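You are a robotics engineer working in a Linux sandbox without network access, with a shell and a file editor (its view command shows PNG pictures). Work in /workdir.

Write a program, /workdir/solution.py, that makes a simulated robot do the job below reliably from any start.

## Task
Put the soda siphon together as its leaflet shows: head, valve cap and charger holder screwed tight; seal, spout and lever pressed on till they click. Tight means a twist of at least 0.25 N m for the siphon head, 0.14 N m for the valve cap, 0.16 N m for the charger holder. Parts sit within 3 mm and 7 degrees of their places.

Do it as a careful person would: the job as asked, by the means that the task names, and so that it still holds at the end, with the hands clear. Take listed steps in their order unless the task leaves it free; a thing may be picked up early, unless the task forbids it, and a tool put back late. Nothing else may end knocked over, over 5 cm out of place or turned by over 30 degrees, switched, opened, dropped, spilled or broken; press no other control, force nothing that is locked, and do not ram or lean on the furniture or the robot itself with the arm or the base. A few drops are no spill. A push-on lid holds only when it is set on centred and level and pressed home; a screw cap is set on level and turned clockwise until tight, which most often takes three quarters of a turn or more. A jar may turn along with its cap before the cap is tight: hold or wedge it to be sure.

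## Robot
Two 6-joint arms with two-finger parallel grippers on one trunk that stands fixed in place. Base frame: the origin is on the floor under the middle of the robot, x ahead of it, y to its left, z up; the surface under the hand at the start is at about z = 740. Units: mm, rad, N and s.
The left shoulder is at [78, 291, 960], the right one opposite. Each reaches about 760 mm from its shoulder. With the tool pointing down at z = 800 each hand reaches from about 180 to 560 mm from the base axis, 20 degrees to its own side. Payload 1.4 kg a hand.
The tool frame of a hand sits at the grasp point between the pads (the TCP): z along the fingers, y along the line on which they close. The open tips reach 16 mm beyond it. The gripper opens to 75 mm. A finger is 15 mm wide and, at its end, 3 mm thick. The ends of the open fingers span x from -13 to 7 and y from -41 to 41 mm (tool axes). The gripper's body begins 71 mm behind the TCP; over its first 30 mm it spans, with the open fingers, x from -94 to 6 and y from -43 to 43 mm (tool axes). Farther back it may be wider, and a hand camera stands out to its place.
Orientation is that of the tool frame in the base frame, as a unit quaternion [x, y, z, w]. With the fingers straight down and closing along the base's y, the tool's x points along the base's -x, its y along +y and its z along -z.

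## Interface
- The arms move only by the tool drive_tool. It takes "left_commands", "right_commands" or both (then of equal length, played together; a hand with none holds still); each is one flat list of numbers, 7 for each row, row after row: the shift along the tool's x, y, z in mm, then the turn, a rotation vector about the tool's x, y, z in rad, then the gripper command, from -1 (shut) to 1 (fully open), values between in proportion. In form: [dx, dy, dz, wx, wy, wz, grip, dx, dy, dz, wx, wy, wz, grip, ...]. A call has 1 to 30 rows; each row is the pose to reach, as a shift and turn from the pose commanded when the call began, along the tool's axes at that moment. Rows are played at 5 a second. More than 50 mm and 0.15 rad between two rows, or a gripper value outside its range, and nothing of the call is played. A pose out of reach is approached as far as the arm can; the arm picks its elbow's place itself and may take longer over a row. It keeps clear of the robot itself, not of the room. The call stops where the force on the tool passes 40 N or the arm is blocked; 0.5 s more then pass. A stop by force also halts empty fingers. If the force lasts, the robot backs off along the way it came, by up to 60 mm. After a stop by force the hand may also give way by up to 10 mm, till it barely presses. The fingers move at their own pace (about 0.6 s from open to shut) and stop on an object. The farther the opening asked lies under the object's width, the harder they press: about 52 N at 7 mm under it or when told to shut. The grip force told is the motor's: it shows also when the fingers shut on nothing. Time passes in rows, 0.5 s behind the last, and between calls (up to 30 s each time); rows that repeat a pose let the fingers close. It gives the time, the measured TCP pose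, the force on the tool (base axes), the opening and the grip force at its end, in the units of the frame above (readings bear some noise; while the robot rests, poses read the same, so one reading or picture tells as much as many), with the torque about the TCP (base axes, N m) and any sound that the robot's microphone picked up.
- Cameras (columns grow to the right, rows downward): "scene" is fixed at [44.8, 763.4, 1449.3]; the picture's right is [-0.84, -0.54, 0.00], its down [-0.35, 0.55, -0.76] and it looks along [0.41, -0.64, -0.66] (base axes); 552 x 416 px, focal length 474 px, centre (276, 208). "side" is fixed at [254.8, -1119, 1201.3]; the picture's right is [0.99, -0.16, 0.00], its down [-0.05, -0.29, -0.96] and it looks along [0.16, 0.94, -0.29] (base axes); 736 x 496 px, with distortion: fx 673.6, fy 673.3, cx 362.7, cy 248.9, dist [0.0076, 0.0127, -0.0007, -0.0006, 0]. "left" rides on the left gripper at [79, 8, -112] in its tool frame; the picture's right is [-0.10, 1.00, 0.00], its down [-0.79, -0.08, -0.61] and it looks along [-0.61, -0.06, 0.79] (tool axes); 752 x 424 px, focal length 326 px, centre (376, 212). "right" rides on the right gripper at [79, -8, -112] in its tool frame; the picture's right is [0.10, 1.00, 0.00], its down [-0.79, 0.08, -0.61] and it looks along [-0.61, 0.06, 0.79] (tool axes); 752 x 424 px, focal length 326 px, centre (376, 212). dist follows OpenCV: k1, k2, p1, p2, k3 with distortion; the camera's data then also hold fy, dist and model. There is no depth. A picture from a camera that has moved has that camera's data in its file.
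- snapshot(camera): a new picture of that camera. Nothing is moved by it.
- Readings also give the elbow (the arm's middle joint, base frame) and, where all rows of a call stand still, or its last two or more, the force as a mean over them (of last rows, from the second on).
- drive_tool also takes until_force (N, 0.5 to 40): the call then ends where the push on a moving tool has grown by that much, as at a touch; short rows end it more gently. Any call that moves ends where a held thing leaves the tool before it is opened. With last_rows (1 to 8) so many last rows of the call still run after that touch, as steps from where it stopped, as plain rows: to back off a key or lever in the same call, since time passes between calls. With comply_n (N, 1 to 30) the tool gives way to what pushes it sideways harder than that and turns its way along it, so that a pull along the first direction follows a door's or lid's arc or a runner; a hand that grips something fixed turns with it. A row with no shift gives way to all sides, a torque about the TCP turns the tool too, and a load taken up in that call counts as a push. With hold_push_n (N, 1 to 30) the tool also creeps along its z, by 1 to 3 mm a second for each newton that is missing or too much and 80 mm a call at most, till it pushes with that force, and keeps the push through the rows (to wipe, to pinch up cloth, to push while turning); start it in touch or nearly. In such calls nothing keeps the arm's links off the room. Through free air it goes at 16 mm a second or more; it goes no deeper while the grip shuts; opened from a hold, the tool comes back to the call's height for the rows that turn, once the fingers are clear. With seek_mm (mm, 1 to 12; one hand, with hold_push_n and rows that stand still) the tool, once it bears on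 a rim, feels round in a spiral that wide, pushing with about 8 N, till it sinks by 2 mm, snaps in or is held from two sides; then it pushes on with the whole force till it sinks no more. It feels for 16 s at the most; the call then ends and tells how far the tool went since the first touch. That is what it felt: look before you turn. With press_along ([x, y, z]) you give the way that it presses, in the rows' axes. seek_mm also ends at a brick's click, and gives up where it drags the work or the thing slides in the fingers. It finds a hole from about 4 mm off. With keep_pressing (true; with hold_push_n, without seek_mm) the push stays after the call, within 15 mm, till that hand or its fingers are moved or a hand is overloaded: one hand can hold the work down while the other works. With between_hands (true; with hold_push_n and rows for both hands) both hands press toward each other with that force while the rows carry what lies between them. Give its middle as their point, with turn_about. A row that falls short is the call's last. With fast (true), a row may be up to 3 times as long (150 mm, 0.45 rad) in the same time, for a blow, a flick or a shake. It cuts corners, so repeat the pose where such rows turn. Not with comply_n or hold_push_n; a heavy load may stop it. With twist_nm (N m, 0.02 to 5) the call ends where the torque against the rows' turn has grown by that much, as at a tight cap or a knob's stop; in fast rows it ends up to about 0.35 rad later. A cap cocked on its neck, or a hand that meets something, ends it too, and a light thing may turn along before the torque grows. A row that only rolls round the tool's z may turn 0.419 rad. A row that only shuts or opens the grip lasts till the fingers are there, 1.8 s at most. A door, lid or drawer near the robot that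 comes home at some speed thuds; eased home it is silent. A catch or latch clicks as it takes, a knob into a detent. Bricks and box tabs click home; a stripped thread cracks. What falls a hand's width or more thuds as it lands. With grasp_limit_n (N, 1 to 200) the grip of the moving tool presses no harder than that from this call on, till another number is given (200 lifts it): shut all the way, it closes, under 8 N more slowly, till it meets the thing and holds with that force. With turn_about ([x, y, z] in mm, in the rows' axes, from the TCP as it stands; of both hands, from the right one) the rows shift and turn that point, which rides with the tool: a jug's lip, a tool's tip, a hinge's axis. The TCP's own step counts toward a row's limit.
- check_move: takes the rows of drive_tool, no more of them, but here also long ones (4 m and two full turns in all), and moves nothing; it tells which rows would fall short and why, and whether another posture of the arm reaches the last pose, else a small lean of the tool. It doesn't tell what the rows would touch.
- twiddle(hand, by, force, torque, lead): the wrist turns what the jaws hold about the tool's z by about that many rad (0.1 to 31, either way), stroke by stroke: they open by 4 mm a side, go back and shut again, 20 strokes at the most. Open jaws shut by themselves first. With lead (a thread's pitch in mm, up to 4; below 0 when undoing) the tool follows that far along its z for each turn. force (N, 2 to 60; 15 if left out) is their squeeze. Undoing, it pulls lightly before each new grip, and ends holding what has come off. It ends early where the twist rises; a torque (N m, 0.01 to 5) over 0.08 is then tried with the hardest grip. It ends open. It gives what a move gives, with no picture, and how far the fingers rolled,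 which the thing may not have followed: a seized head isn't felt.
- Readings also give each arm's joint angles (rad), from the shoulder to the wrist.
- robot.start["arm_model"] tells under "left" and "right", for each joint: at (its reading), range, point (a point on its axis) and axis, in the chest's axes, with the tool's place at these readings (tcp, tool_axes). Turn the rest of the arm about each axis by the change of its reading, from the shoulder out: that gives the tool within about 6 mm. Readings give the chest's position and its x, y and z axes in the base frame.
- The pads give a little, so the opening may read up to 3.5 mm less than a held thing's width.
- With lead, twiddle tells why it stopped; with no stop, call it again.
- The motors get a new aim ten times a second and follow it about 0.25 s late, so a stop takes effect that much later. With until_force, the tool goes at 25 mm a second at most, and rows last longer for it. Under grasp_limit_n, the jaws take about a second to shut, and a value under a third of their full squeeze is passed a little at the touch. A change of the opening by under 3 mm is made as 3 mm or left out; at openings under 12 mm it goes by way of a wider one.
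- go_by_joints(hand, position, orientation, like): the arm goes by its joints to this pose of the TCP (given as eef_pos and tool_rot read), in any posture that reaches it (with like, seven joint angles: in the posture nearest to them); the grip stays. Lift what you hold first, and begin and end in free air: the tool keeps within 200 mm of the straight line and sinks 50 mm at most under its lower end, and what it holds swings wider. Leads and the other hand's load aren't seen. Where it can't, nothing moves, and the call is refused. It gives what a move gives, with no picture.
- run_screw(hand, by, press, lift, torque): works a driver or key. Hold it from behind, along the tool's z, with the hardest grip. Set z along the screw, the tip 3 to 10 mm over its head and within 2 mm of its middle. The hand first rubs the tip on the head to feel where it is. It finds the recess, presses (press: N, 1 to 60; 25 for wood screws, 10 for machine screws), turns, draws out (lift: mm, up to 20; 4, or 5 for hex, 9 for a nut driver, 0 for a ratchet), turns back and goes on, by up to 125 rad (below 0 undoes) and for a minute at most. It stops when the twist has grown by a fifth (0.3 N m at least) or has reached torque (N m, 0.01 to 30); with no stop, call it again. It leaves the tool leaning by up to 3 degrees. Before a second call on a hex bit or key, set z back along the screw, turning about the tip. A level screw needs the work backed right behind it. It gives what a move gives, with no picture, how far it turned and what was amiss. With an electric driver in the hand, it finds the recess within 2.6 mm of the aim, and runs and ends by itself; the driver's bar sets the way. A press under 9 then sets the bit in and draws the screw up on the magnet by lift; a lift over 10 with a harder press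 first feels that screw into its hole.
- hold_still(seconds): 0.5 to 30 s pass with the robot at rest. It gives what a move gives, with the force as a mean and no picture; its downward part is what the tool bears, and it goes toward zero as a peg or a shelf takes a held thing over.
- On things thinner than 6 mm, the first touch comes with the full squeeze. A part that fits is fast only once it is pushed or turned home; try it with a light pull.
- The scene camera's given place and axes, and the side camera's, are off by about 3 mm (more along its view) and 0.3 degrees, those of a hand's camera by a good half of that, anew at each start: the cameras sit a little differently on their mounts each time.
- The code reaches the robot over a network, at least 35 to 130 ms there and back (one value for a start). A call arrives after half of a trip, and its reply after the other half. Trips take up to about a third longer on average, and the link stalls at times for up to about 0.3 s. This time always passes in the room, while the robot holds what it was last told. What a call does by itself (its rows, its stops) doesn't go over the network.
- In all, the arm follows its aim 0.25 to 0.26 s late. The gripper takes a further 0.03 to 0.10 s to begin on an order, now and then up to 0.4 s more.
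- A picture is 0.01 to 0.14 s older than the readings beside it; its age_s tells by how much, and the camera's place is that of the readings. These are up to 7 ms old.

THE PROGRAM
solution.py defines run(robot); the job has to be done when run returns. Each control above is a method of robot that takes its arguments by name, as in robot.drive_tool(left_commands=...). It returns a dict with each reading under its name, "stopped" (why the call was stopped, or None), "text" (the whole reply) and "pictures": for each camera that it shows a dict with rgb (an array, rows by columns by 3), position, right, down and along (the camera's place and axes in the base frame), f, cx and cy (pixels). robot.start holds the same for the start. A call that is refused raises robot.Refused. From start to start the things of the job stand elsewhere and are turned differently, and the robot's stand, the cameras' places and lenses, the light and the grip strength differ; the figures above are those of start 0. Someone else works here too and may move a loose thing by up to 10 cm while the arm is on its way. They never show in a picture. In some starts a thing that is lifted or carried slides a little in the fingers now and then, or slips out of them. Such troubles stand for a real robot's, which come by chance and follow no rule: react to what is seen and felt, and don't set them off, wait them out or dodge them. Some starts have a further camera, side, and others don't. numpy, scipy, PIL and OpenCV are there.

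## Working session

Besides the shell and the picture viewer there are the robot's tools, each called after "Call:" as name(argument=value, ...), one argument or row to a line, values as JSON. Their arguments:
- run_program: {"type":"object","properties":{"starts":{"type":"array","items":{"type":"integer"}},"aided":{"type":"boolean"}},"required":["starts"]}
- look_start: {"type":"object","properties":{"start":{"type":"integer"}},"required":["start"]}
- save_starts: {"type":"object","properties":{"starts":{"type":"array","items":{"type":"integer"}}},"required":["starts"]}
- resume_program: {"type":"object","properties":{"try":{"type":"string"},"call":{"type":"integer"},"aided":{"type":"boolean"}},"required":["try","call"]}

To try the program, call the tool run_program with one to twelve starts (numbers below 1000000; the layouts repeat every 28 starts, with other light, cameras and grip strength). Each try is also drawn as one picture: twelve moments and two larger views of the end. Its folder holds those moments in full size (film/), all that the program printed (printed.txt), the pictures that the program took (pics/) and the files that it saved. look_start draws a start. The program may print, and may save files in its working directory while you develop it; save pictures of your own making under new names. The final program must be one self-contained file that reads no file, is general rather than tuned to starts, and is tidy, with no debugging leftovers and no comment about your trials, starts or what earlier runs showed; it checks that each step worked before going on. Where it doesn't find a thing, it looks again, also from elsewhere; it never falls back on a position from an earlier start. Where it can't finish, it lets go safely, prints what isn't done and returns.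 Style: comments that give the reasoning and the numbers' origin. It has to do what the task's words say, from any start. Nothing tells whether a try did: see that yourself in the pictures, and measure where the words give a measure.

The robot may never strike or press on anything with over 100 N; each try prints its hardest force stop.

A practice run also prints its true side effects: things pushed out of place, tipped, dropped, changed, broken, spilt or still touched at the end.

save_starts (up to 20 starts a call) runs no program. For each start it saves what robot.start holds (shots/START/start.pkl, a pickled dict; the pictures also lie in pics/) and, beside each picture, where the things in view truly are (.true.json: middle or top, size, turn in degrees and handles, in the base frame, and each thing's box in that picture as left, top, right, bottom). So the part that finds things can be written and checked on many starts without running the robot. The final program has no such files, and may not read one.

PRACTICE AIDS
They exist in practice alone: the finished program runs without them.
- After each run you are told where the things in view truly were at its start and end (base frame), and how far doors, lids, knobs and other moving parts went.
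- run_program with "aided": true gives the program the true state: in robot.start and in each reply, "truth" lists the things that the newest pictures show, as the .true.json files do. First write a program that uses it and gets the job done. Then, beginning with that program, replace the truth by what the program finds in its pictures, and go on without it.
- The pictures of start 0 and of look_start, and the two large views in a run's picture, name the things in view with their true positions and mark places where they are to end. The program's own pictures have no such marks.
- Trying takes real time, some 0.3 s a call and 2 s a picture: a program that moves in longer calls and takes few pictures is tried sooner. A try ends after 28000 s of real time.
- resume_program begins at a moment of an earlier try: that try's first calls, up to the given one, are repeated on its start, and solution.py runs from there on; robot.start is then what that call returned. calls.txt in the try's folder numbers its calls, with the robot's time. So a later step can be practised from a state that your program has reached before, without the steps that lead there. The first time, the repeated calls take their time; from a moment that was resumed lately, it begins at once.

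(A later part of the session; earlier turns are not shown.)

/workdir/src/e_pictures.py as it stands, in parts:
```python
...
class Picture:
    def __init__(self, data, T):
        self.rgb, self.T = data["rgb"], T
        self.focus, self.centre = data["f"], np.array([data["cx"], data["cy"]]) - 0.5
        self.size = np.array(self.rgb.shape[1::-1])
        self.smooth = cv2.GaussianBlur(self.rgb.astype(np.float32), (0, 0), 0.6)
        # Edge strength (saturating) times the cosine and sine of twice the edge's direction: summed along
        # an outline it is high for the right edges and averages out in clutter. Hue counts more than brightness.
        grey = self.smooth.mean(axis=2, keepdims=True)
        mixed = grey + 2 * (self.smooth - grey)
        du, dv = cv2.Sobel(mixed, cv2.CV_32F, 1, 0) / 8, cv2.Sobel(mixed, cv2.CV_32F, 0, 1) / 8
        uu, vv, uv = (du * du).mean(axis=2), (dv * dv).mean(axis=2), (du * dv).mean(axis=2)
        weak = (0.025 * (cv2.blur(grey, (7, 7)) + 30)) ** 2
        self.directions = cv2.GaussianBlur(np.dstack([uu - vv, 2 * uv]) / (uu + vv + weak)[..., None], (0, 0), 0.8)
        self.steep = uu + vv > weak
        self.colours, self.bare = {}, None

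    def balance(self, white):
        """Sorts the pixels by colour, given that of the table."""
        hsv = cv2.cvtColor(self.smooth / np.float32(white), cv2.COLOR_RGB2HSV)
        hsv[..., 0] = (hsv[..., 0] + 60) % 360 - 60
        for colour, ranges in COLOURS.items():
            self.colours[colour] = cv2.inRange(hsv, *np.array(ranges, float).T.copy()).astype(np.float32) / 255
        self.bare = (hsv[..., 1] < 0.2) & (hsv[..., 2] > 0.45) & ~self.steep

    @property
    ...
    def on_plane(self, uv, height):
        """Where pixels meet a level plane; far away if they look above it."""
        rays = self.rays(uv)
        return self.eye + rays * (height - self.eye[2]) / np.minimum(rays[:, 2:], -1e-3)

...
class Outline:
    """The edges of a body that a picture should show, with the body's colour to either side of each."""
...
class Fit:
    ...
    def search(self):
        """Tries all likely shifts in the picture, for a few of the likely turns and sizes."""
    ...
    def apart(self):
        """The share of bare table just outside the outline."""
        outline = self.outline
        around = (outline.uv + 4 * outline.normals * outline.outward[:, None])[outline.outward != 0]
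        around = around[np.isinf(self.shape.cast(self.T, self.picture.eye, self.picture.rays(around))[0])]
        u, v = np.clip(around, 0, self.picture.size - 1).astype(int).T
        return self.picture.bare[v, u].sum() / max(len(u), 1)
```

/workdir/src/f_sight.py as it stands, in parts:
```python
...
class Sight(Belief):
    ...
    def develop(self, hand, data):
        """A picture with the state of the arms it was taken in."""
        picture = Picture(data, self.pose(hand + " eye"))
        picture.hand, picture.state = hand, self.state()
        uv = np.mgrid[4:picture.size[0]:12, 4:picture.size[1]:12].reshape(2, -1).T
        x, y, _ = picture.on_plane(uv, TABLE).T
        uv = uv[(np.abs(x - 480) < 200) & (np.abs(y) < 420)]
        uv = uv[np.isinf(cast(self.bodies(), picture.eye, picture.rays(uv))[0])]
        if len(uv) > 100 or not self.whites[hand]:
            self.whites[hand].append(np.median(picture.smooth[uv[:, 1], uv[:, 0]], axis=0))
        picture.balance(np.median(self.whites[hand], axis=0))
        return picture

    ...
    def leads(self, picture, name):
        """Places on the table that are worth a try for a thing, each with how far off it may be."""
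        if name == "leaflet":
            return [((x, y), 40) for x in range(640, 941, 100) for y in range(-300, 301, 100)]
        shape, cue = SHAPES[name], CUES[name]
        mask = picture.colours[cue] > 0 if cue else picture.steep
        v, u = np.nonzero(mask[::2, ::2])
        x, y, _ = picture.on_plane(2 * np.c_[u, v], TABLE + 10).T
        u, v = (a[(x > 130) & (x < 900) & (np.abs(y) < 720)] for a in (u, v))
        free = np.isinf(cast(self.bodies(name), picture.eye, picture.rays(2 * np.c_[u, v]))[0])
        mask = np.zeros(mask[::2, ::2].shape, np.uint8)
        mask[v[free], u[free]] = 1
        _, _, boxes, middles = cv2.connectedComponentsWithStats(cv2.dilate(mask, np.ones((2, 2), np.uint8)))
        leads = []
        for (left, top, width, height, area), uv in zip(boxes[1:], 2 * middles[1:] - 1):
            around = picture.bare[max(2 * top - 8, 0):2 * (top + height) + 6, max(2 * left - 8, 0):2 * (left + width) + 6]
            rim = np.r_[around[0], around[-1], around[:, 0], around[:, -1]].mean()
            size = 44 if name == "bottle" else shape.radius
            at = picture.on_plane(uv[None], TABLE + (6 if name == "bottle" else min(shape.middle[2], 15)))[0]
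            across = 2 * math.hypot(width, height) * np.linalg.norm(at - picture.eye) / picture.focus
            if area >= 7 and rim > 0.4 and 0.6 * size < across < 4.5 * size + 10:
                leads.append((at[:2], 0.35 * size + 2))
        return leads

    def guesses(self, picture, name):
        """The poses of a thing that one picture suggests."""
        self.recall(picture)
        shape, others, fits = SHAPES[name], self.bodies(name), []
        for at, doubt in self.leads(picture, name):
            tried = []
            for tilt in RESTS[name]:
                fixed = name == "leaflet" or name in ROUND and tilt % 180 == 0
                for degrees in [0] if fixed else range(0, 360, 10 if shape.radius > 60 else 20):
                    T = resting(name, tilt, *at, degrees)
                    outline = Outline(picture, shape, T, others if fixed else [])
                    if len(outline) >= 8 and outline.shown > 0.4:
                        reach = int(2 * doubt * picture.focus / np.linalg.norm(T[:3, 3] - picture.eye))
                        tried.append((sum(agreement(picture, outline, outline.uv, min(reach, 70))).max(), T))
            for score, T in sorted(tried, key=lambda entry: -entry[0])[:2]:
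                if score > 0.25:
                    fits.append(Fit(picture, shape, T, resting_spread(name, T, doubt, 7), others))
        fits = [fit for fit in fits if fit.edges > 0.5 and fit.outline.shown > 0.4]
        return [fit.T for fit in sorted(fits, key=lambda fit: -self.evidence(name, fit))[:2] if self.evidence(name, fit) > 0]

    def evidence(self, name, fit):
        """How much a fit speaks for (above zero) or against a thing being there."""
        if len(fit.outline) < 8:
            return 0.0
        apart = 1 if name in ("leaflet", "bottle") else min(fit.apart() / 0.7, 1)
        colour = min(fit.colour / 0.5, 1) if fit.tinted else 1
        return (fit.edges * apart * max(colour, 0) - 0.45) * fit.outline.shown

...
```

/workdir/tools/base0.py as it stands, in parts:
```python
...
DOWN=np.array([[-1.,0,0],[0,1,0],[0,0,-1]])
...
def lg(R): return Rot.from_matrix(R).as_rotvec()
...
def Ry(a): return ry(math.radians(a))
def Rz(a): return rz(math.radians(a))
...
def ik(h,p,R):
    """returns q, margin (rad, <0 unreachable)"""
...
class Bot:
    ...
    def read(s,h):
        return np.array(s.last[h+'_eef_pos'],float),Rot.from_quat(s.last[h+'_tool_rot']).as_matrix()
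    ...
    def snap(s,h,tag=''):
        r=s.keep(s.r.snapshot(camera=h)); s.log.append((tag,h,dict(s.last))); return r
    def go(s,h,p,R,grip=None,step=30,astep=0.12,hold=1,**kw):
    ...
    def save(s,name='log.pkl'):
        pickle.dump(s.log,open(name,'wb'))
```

View /workdir/view/a.png

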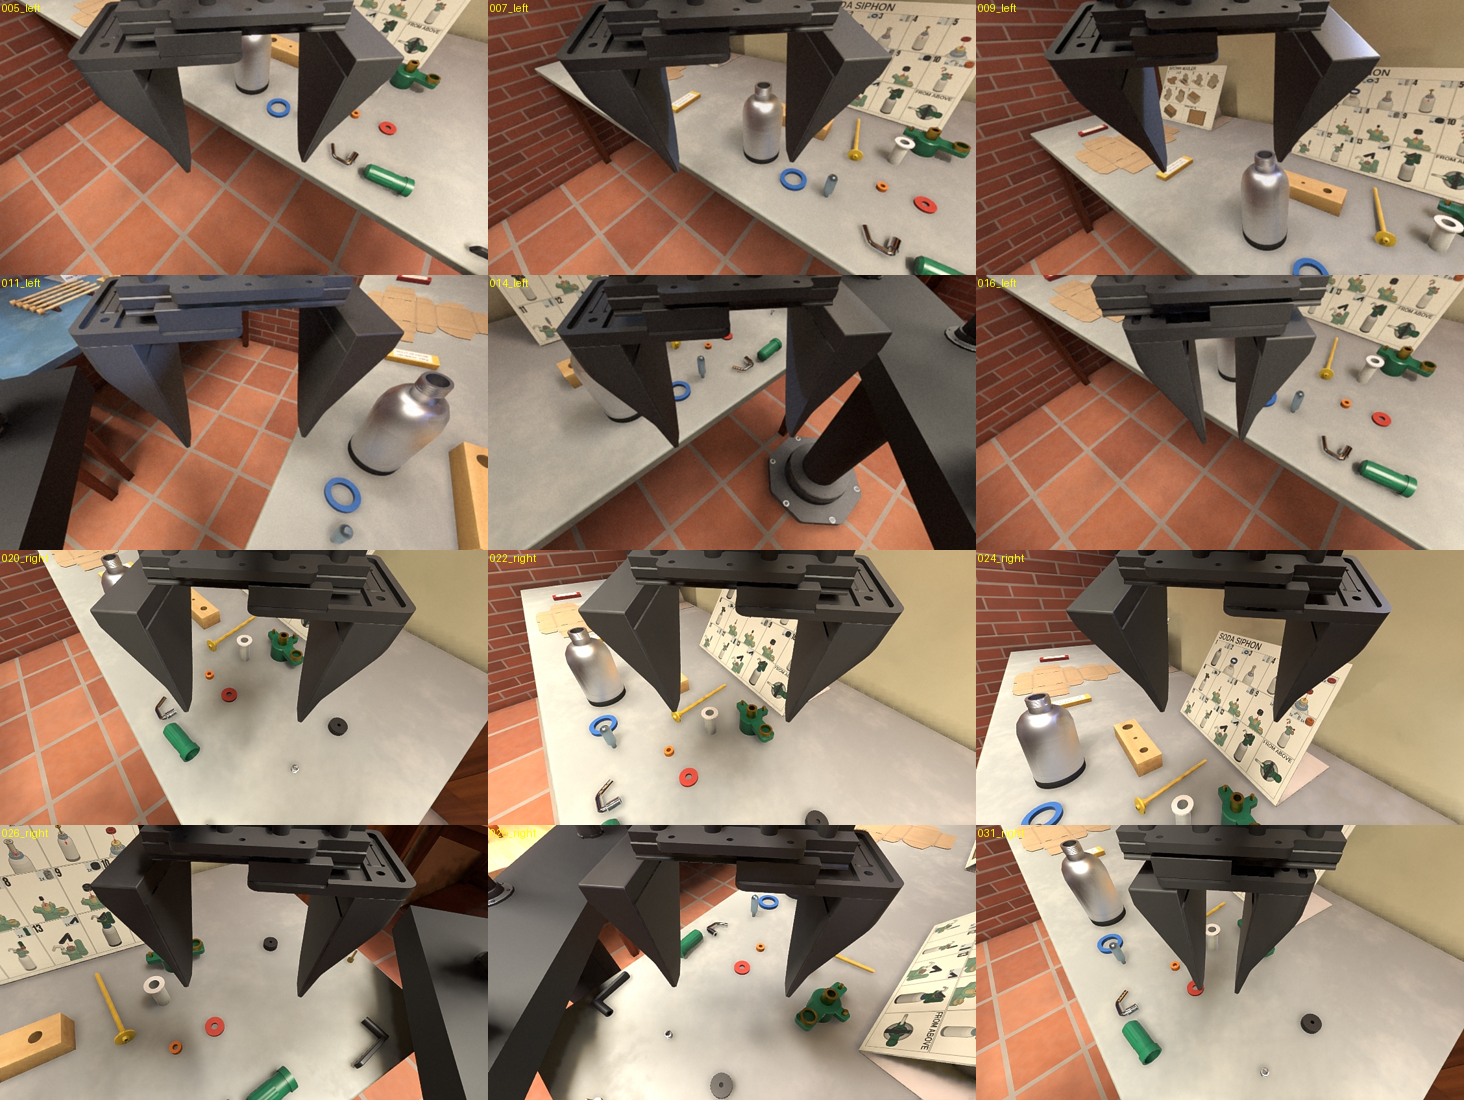

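```bash
cd /workdir
python3 - <<'E'
s=open('src/e_pictures.py').read()
s=s.replace('''        hsv[..., 0] = (hsv[..., 0] + 60) % 360 - 60
''','''        hsv[..., 0] = (hsv[..., 0] + 60) % 360 - 60
        self.lit = hsv[..., 2] > 0.55
        # In a shadow wider than any part, brightness counts against that of the shaded table.
        hsv[..., 2] /= np.clip(cv2.morphologyEx(hsv[..., 2], cv2.MORPH_CLOSE, np.ones((91, 91))), 0.15, 1)
''').replace('''        self.bare = (hsv[..., 1] < 0.2) & (hsv[..., 2] > 0.45) & ~self.steep
''','''        self.pale = (hsv[..., 1] < 0.22) & (hsv[..., 2] > 0.4)
        self.bare = self.pale & ~self.steep
''').replace("self.colours, self.bare = {}, None","self.colours, self.lit, self.pale, self.bare = {}, None, None, None")
open('src/e_pictures.py','w').write(s)
s=open('src/f_sight.py').read()
old=s[s.index("        x, y, _ = picture.on_plane(uv, TABLE).T\n        uv = uv[(np.abs(x - 480)"):s.index("        picture.balance(")]
s=s.replace(old,'''        # The table is the bright, nearly grey surface within reach.
        rgb, far = picture.smooth[uv[:, 1], uv[:, 0]], np.linalg.norm(picture.on_plane(uv, TABLE)[:, :2], axis=1)
        grey = rgb[(far < 720) & (rgb.min(axis=1) > 0.7 * rgb.max(axis=1)) & (rgb.max(axis=1) > 100)]
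        if len(grey) > 150 or not self.whites[hand]:
            self.whites[hand].append(np.median(grey if len(grey) else rgb, axis=0))
''')
old=s[s.index('''        if name == "leaflet":
            return [((x, y), 40)'''):s.index("        shape, cue = SHAPES")]
s=s.replace(old,'''        if name == "leaflet":
            busy = cv2.blur((picture.steep & picture.pale & picture.lit).astype(np.float32), (61, 61))
            v, u = np.nonzero(busy > 0.27)
            if len(u) < 3000:
                return []
            at = picture.on_plane(np.array([[np.median(u), np.median(v)]]), TABLE + SHAPES[name].middle[2])[0, :2]
            return [(at + (0, side), 45) for side in (-110, 0, 110)]
''')
s=s.replace('''                fixed = name == "leaflet" or name in ROUND and tilt % 180 == 0
                for degrees in [0] if fixed else range(0, 360, 10 if shape.radius > 60 else 20):
''','''                fixed = name in ROUND and tilt % 180 == 0
                turns = range(-60, 61, 10) if name == "leaflet" else range(0, 360, 10 if shape.radius > 60 else 20)
                for degrees in [0] if fixed else turns:
''').replace("Outline(picture, shape, T, others if fixed else [])",'Outline(picture, shape, T, others if shape.radius > 90 else [])')
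s=s.replace("rim > 0.4","rim > 0.3").replace("min(fit.apart() / 0.7, 1)","min(fit.apart() / 0.6, 1)").replace("min(fit.colour / 0.5, 1)","min(fit.colour / 0.4, 1)")
open('src/f_sight.py','w').write(s)
E
export OPENBLAS_NUM_THREADS=1; (python3 tools/t_find.py 010_start2808 010_start2800 010_start2801 010_start2803 010_start2804  & python3 tools/t_find.py 010_start2809 010_start2811 010_start2814 010_start2823 010_start2824; wait) 2>&1 | sed 's/np.float64//g'
```

```text
010_start2809 21 s MISSING ['charger'] extra [] med 0.7 bad {'leaflet': ((88.6), 0), 'spout': ((3.0), 3), 'spring': ((1.3), 92)} {}
010_start2811 19 s MISSING [] extra [] med 2.3 bad {'head': ((5.1), 1), 'collar': ((2.3), 0), 'gasket': ((2.8), 0), 'seal': ((3.5), 0), 'cap': ((2.8), 0), 'sleeve': ((2.8), 0), 'charger': ((2.4), 0), 'spring': ((2.3), 0)} {}
010_start2814 24 s MISSING ['leaflet'] extra [] med 0.7 bad {'spout': ((0.6), 3)} {'cap': 5}
010_start2823 22 s MISSING [] extra [] med 0.5 bad {'spring': ((1.6), 90)} {}
010_start2824 34 s MISSING [] extra [] med 0.3 bad {'spring': ((0.9), 92)} {'lever': 14}
010_start2808 34 s MISSING ['lever'] extra [] med 1.0 bad {'leaflet': ((166.9), 0), 'bottle': ((2.6), 0), 'piston': ((17.4), 98)} {'head': 5, 'cap': 5, 'lever': 7}
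010_start2800 50 s MISSING ['leaflet'] extra [] med 0.5 bad {'spring': ((2.2), 91)} {'head': 12, 'cap': 9, 'sleeve': 6, 'spout': 11}
010_start2801 41 s MISSING [] extra [] med 0.6 bad {'spring': ((1.7), 92)} {'head': 10, 'lever': 17}
010_start2803 22 s MISSING [] extra [] med 0.6 bad {'leaflet': ((2.2), 1)} {'sleeve': 5}
010_start2804 21 s MISSING [] extra [] med 0.3 bad {} {}
```

```bash
cd /workdir && cat > tools/exp_body.py <<'E'
def run(robot):
    b=Bot(robot); h='left'
    b.go('right',[300,-450,1020],Rz(-40)@Ry(-10)@DOWN); b.go(h,[330,250,1000],DOWN)
    def probe(tag,path,show=False):
        p0,R0=b.cmd[h]; rows=[]
        for p,R in path: rows+=[*(R0.T@(np.array(p,float)-p0)),*lg(R0.T@R),1.]
        r=robot.check_move(left_commands=[float(x) for x in rows])
        if show: print({k:v for k,v in r.items()})
        import re
        t=r['text']; m=re.search(r'[Rr]ows? (\d+)',t); k=int(m.group(1))-1 if m else None
        print(tag,path[k][0] if k is not None and k<len(path) else None,'ikfail',[i+1 for i,(p,R) in enumerate(path) if ik(h,np.array(p,float),R)[1]<0][:1],t[:130].replace('\n',' '))
    k=0
    for yaw,t,z in((-90,0,760),(0,0,760),(0,0,820),(0,0,900),(0,40,760)):
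        for y in(0,120,300,520):
            R=Rz(yaw if y<300 else -yaw)@Ry(-t)@DOWN
            probe(f'yaw{yaw} t{t} z{z} y{y}',[((x,y,z),R) for x in range(340,40,-10)],k==0); k+=1
    for x,y in((140,0),(140,80),(60,80),(140,500),(60,520),(0,540)):
        R=Rz(-70 if y<300 else 80)@DOWN
        probe(f'down {x} {y}',[((x,y,z),R) for z in range(990,700,-10)])
    for z in (1000,1100,1200):
        R=Rz(-70)@Ry(-80)@DOWN
        probe(f'high {z}',[((x,-100,z),R) for x in range(340,40,-10)])
    for x,y,z,yaw,t in((300,200,1000,0,0),):
        for yy,R in((-40,Rz(70)@Ry(-30)@DOWN),(-60,Rz(70)@Ry(-60)@DOWN)):
            b.go(h,[380,200,860+100],Rz(-20)@DOWN); b.go('right',[330,yy,1060],R); b.snap('right','palm')
            b.go(h,[380,200,900],Rz(60)@DOWN); b.snap('right','palm')
    b.save()
E
cat tools/base0.py tools/exp_body.py | sed 's/^        print(h,.to.*$//' > solution.py
```

```text
(no output)
```

Call:
run_program(
  starts=[2801],
  aided=true,
)

```text
start 2801: the program ran to its end; ended at 22 s after 41 calls; force stops 0; side effects: none; picture: runs/011_start2801/film.png
truly, at the start (base frame, mm): siphon bottle middle [635.0, -179.0, 832.0], turned 83.0 degrees; neck collar middle [742.0, 85.0, 744.0], turned 178.0 degrees; level sleeve middle [508.0, -121.0, 769.0], turned -152.0 degrees; riser tube middle [402.0, 187.0, 750.0], turned -109.0 degrees; neck gasket middle [402.0, 97.0, 743.0], turned 80.0 degrees; valve piston middle [420.0, -201.0, 758.0], turned 92.0 degrees; valve spring middle [607.0, -40.0, 746.0], turned 52.0 degrees; gas charger middle [504.0, -26.0, 772.0], turned 30.0 degrees; siphon head middle [507.0, -296.0, 771.0], turned -12.0 degrees; valve cap middle [488.0, -182.0, 747.0], turned 117.0 degrees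; inlet seal middle [373.0, -148.0, 745.0], turned -134.0 degrees; charger holder middle [587.0, -401.0, 756.0], turned 97.0 degrees; siphon spout middle [338.0, -243.0, 747.0], turned -103.0 degrees; siphon lever middle [354.0, -383.0, 749.0], turned 81.0 degrees; walnut fudge bar middle [476.0, 460.0, 748.0], turned 4.0 degrees; brown mailer right inner wall middle [434.0, 589.0, 741.0], turned to 0.0 degrees (shut 90.0, open 0.0)
truly, at the end (base frame, mm): siphon bottle middle [635.0, -179.0, 832.0], turned 83.0 degrees; neck collar middle [742.0, 85.0, 744.0], turned 178.0 degrees; level sleeve middle [508.0, -121.0, 769.0], turned -152.0 degrees; riser tube middle [402.0, 187.0, 750.0], turned -109.0 degrees; neck gasket middle [402.0, 97.0, 743.0], turned 80.0 degrees; valve piston middle [420.0, -201.0, 758.0], turned 92.0 degrees; valve spring middle [607.0, -40.0, 746.0], turned 52.0 degrees; gas charger middle [504.0, -26.0, 772.0], turned 30.0 degrees; siphon head middle [507.0, -296.0, 771.0], turned -12.0 degrees; valve cap middle [488.0, -182.0, 747.0], turned 117.0 degrees; inlet seal middle [373.0, -148.0, 745.0], turned -134.0 degrees; charger holder middle [587.0, -401.0, 756.0], turned 97.0 degrees; siphon spout middle [338.0, -243.0, 747.0], turned -103.0 degrees; siphon lever middle [354.0, -383.0, 749.0], turned 81.0 degrees; draining block middle [576.0, 90.0, 759.0], turned -90.0 degrees; walnut fudge bar middle [476.0, 460.0, 748.0], turned 4.0 degrees
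truly, parts that move: brown mailer right inner wall turns from 90 (shut) to 0 (open) degrees: 0 at the start, 0 to 0 on the way, 0 at the end
arm would meet
yaw0 t0 z820 y520 None ikfail [] every row is in reach
yaw0 t0 z900 y0 (80, 0, 900) ikfail [] left hand would fall short: row 27, 28, 29, 30 (row 27: the arm would meet the robot's body; short by 6.0 mm and 0.0 rad; no clear
yaw0 t0 z900 y120 None ikfail [] every row is in reach
yaw0 t0 z900 y300 (200, 300, 900) ikfail [30] left hand would fall short: row 15, 16, 17, 18, 19, 20, 21, 22, 23, 24, 25, 26, 27, 28, 29, 30 (row 15: the arm would meet the rob
yaw0 t0 z900 y520 None ikfail [] every row is in reach
yaw0 t40 z760 y0 (310, 0, 760) ikfail [] left hand would fall short: row 4, 5, 6, 7, 8, 9, 10, 11, 12, 13, 14, 15, 16, 17, 18, 19, 20, 21, 22, 23, 24, 25, 26, 27, 28, 29, 
yaw0 t40 z760 y120 (310, 120, 760) ikfail [30] left hand would fall short: row 4, 5, 6, 7, 8, 9, 10, 11, 12, 13, 14, 15, 16, 17, 18, 19, 20, 21, 22, 23, 24, 25, 26, 27, 28, 29, 
yaw0 t40 z760 y300 (310, 300, 760) ikfail [7] left hand would fall short: row 4, 5, 6, 7, 8, 9, 10, 11, 12, 13, 14, 15, 16, 17, 18, 19, 20, 21, 22, 23, 24, 25, 26, 27, 28, 29, 
yaw0 t40 z760 y520 None ikfail [] every row is in reach
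down 140 0 (140, 0, 870) ikfail [] left hand would fall short: row 13, 14, 15, 16, 17, 18, 19, 20, 21, 22, 23, 24, 25, 26, 27, 28, 29 (row 13: the arm would meet the
down 140 80 (140, 80, 870) ikfail [] left hand would fall short: row 13, 14, 15, 16, 17, 18, 19, 20, 21, 22, 23, 24, 25, 26, 27, 28, 29 (row 13: the arm would meet the
down 60 80 (60, 80, 870) ikfail [] left hand would fall short: row 13, 14, 15, 16, 17, 18, 19, 20, 21, 22, 23, 24, 25, 26, 27, 28, 29 (row 13: the arm would meet the
down 140 500 (140, 500, 750) ikfail [] left hand would fall short: row 25, 26, 27, 28, 29 (row 25: the arm would meet the robot's body; short by 5.0 mm and 0.0 rad; no c
down 60 520 (60, 520, 750) ikfail [] left hand would fall short: row 25, 26, 27, 28, 29 (row 25: the arm would meet the robot's body; short by 4.0 mm and 0.0 rad; no c
down 0 540 None ikfail [] every row is in reach
high 1000 (50, -100, 1000) ikfail [] left hand would fall short: row 30 (row 30: the arm would meet the robot's body; short by 12.0 mm and 0.0 rad; no clear posture re
high 1100 (50, -100, 1100) ikfail [] left hand would fall short: row 30 (row 30: the arm would meet the robot's body; short by 12.0 mm and 0.0 rad; no clear posture re
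high 1200 (50, -100, 1200) ikfail [] left hand would fall short: row 30 (row 30: the arm would meet the robot's body; short by 12.0 mm and 0.0 rad; no clear posture re
```

```bash
cd /workdir; ls -la . src tools runs; wc src/*
```

```text
.:
total 48
drwxr-xr-x  9 agent agent 4096 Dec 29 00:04 .
drwxr-xr-x 22 root  root  4096 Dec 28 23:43 ..
drwxr-xr-x  2 agent agent 4096 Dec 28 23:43 pics
drwxr-xr-x 20 agent agent 4096 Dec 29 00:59 runs
drwxr-xr-x 42 agent agent 4096 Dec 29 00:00 shots
-rw-r--r--  1 agent agent 5048 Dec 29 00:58 solution.py
drwxr-xr-x  2 agent agent 4096 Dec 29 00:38 src
drwxr-xr-x  3 agent agent 4096 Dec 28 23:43 start0
drwxr-xr-x  2 agent agent 4096 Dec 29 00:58 tools
drwxr-xr-x  2 agent agent 4096 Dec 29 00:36 view

runs:
total 80
drwxr-xr-x 20 agent agent 4096 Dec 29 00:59 .
drwxr-xr-x  9 agent agent 4096 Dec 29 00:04 ..
drwxr-xr-x  4 agent agent 4096 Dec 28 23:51 003_start0
drwxr-xr-x  4 agent agent 4096 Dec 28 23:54 004_start0
drwxr-xr-x  4 agent agent 4096 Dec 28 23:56 005_start0
drwxr-xr-x  4 agent agent 4096 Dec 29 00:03 007_start13
drwxr-xr-x  4 agent agent 4096 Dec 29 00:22 008_start13
drwxr-xr-x  4 agent agent 4096 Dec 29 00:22 008_start19
drwxr-xr-x  4 agent agent 4096 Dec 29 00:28 009_start13
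drwxr-xr-x  4 agent agent 4096 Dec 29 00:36 010_start2800
drwxr-xr-x  4 agent agent 4096 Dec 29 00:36 010_start2801
drwxr-xr-x  4 agent agent 4096 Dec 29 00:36 010_start2803
drwxr-xr-x  4 agent agent 4096 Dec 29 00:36 010_start2804
drwxr-xr-x  4 agent agent 4096 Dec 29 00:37 010_start2808
drwxr-xr-x  4 agent agent 4096 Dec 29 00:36 010_start2809
drwxr-xr-x  4 agent agent 4096 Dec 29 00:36 010_start2811
drwxr-xr-x  4 agent agent 4096 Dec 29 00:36 010_start2814
drwxr-xr-x  4 agent agent 4096 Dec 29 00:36 010_start2823
drwxr-xr-x  4 agent agent 4096 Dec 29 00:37 010_start2824
drwxr-xr-x  4 agent agent 4096 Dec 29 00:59 011_start2801

src:
total 72
drwxr-xr-x 2 agent agent  4096 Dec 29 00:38 .
drwxr-xr-x 9 agent agent  4096 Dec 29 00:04 ..
-rw-r--r-- 1 agent agent 11094 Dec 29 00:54 a_geometry.py
-rw-r--r-- 1 agent agent  4807 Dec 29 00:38 b_parts.py
-rw-r--r-- 1 agent agent  5263 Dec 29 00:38 c_arm.py
-rw-r--r-- 1 agent agent  5827 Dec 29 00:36 d_belief.py
-rw-r--r-- 1 agent agent 12708 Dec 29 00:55 e_pictures.py
-rw-r--r-- 1 agent agent  9015 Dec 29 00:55 f_sight.py

tools:
total 112
drwxr-xr-x 2 agent agent 4096 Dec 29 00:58 .
drwxr-xr-x 9 agent agent 4096 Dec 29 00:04 ..
-rw-r--r-- 1 agent agent 3586 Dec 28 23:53 base0.py
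-rw-r--r-- 1 agent agent 4523 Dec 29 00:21 cal1.py
-rw-r--r-- 1 agent agent 3345 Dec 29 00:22 cal2.py
-rw-r--r-- 1 agent agent  655 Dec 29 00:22 cal3.py
-rw-r--r-- 1 agent agent 1107 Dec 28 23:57 crops.py
-rw-r--r-- 1 agent agent 1572 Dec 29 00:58 exp_body.py
-rw-r--r-- 1 agent agent  823 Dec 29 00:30 exp_survey.py
-rw-r--r-- 1 agent agent 1056 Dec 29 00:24 exp_track.py
-rw-r--r-- 1 agent agent 3109 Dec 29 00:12 fit0.py
-rw-r--r-- 1 agent agent 4234 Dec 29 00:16 fit1.py
-rw-r--r-- 1 agent agent 2912 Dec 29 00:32 fitfinger.py
-rw-r--r-- 1 agent agent  464 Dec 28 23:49 geo.py
-rw-r--r-- 1 agent agent 1957 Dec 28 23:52 kin.py
-rw-r--r-- 1 agent agent  819 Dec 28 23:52 kin_probe.py
-rw-r--r-- 1 agent agent  788 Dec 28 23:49 lay.py
-rw-r--r-- 1 agent agent   61 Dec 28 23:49 lay2.py
-rw-r--r-- 1 agent agent  558 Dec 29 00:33 lib.py
-rw-r--r-- 1 agent agent 2771 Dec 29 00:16 pshapes.py
-rw-r--r-- 1 agent agent  885 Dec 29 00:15 rect.py
-rw-r--r-- 1 agent agent  625 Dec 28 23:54 sheet.py
-rw-r--r-- 1 agent agent 1445 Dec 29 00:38 t_find.py
-rw-r--r-- 1 agent agent 4605 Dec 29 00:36 t_track.py
-rw-r--r-- 1 agent agent  515 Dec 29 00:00 truth.py
  264  1536 11094 src/a_geometry.py
   79   679  4807 src/b_parts.py
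  106   771  5263 src/c_arm.py
  131   706  5827 src/d_belief.py
  218  1610 12708 src/e_pictures.py
  165  1107  9015 src/f_sight.py
  963  6409 48714 total
```

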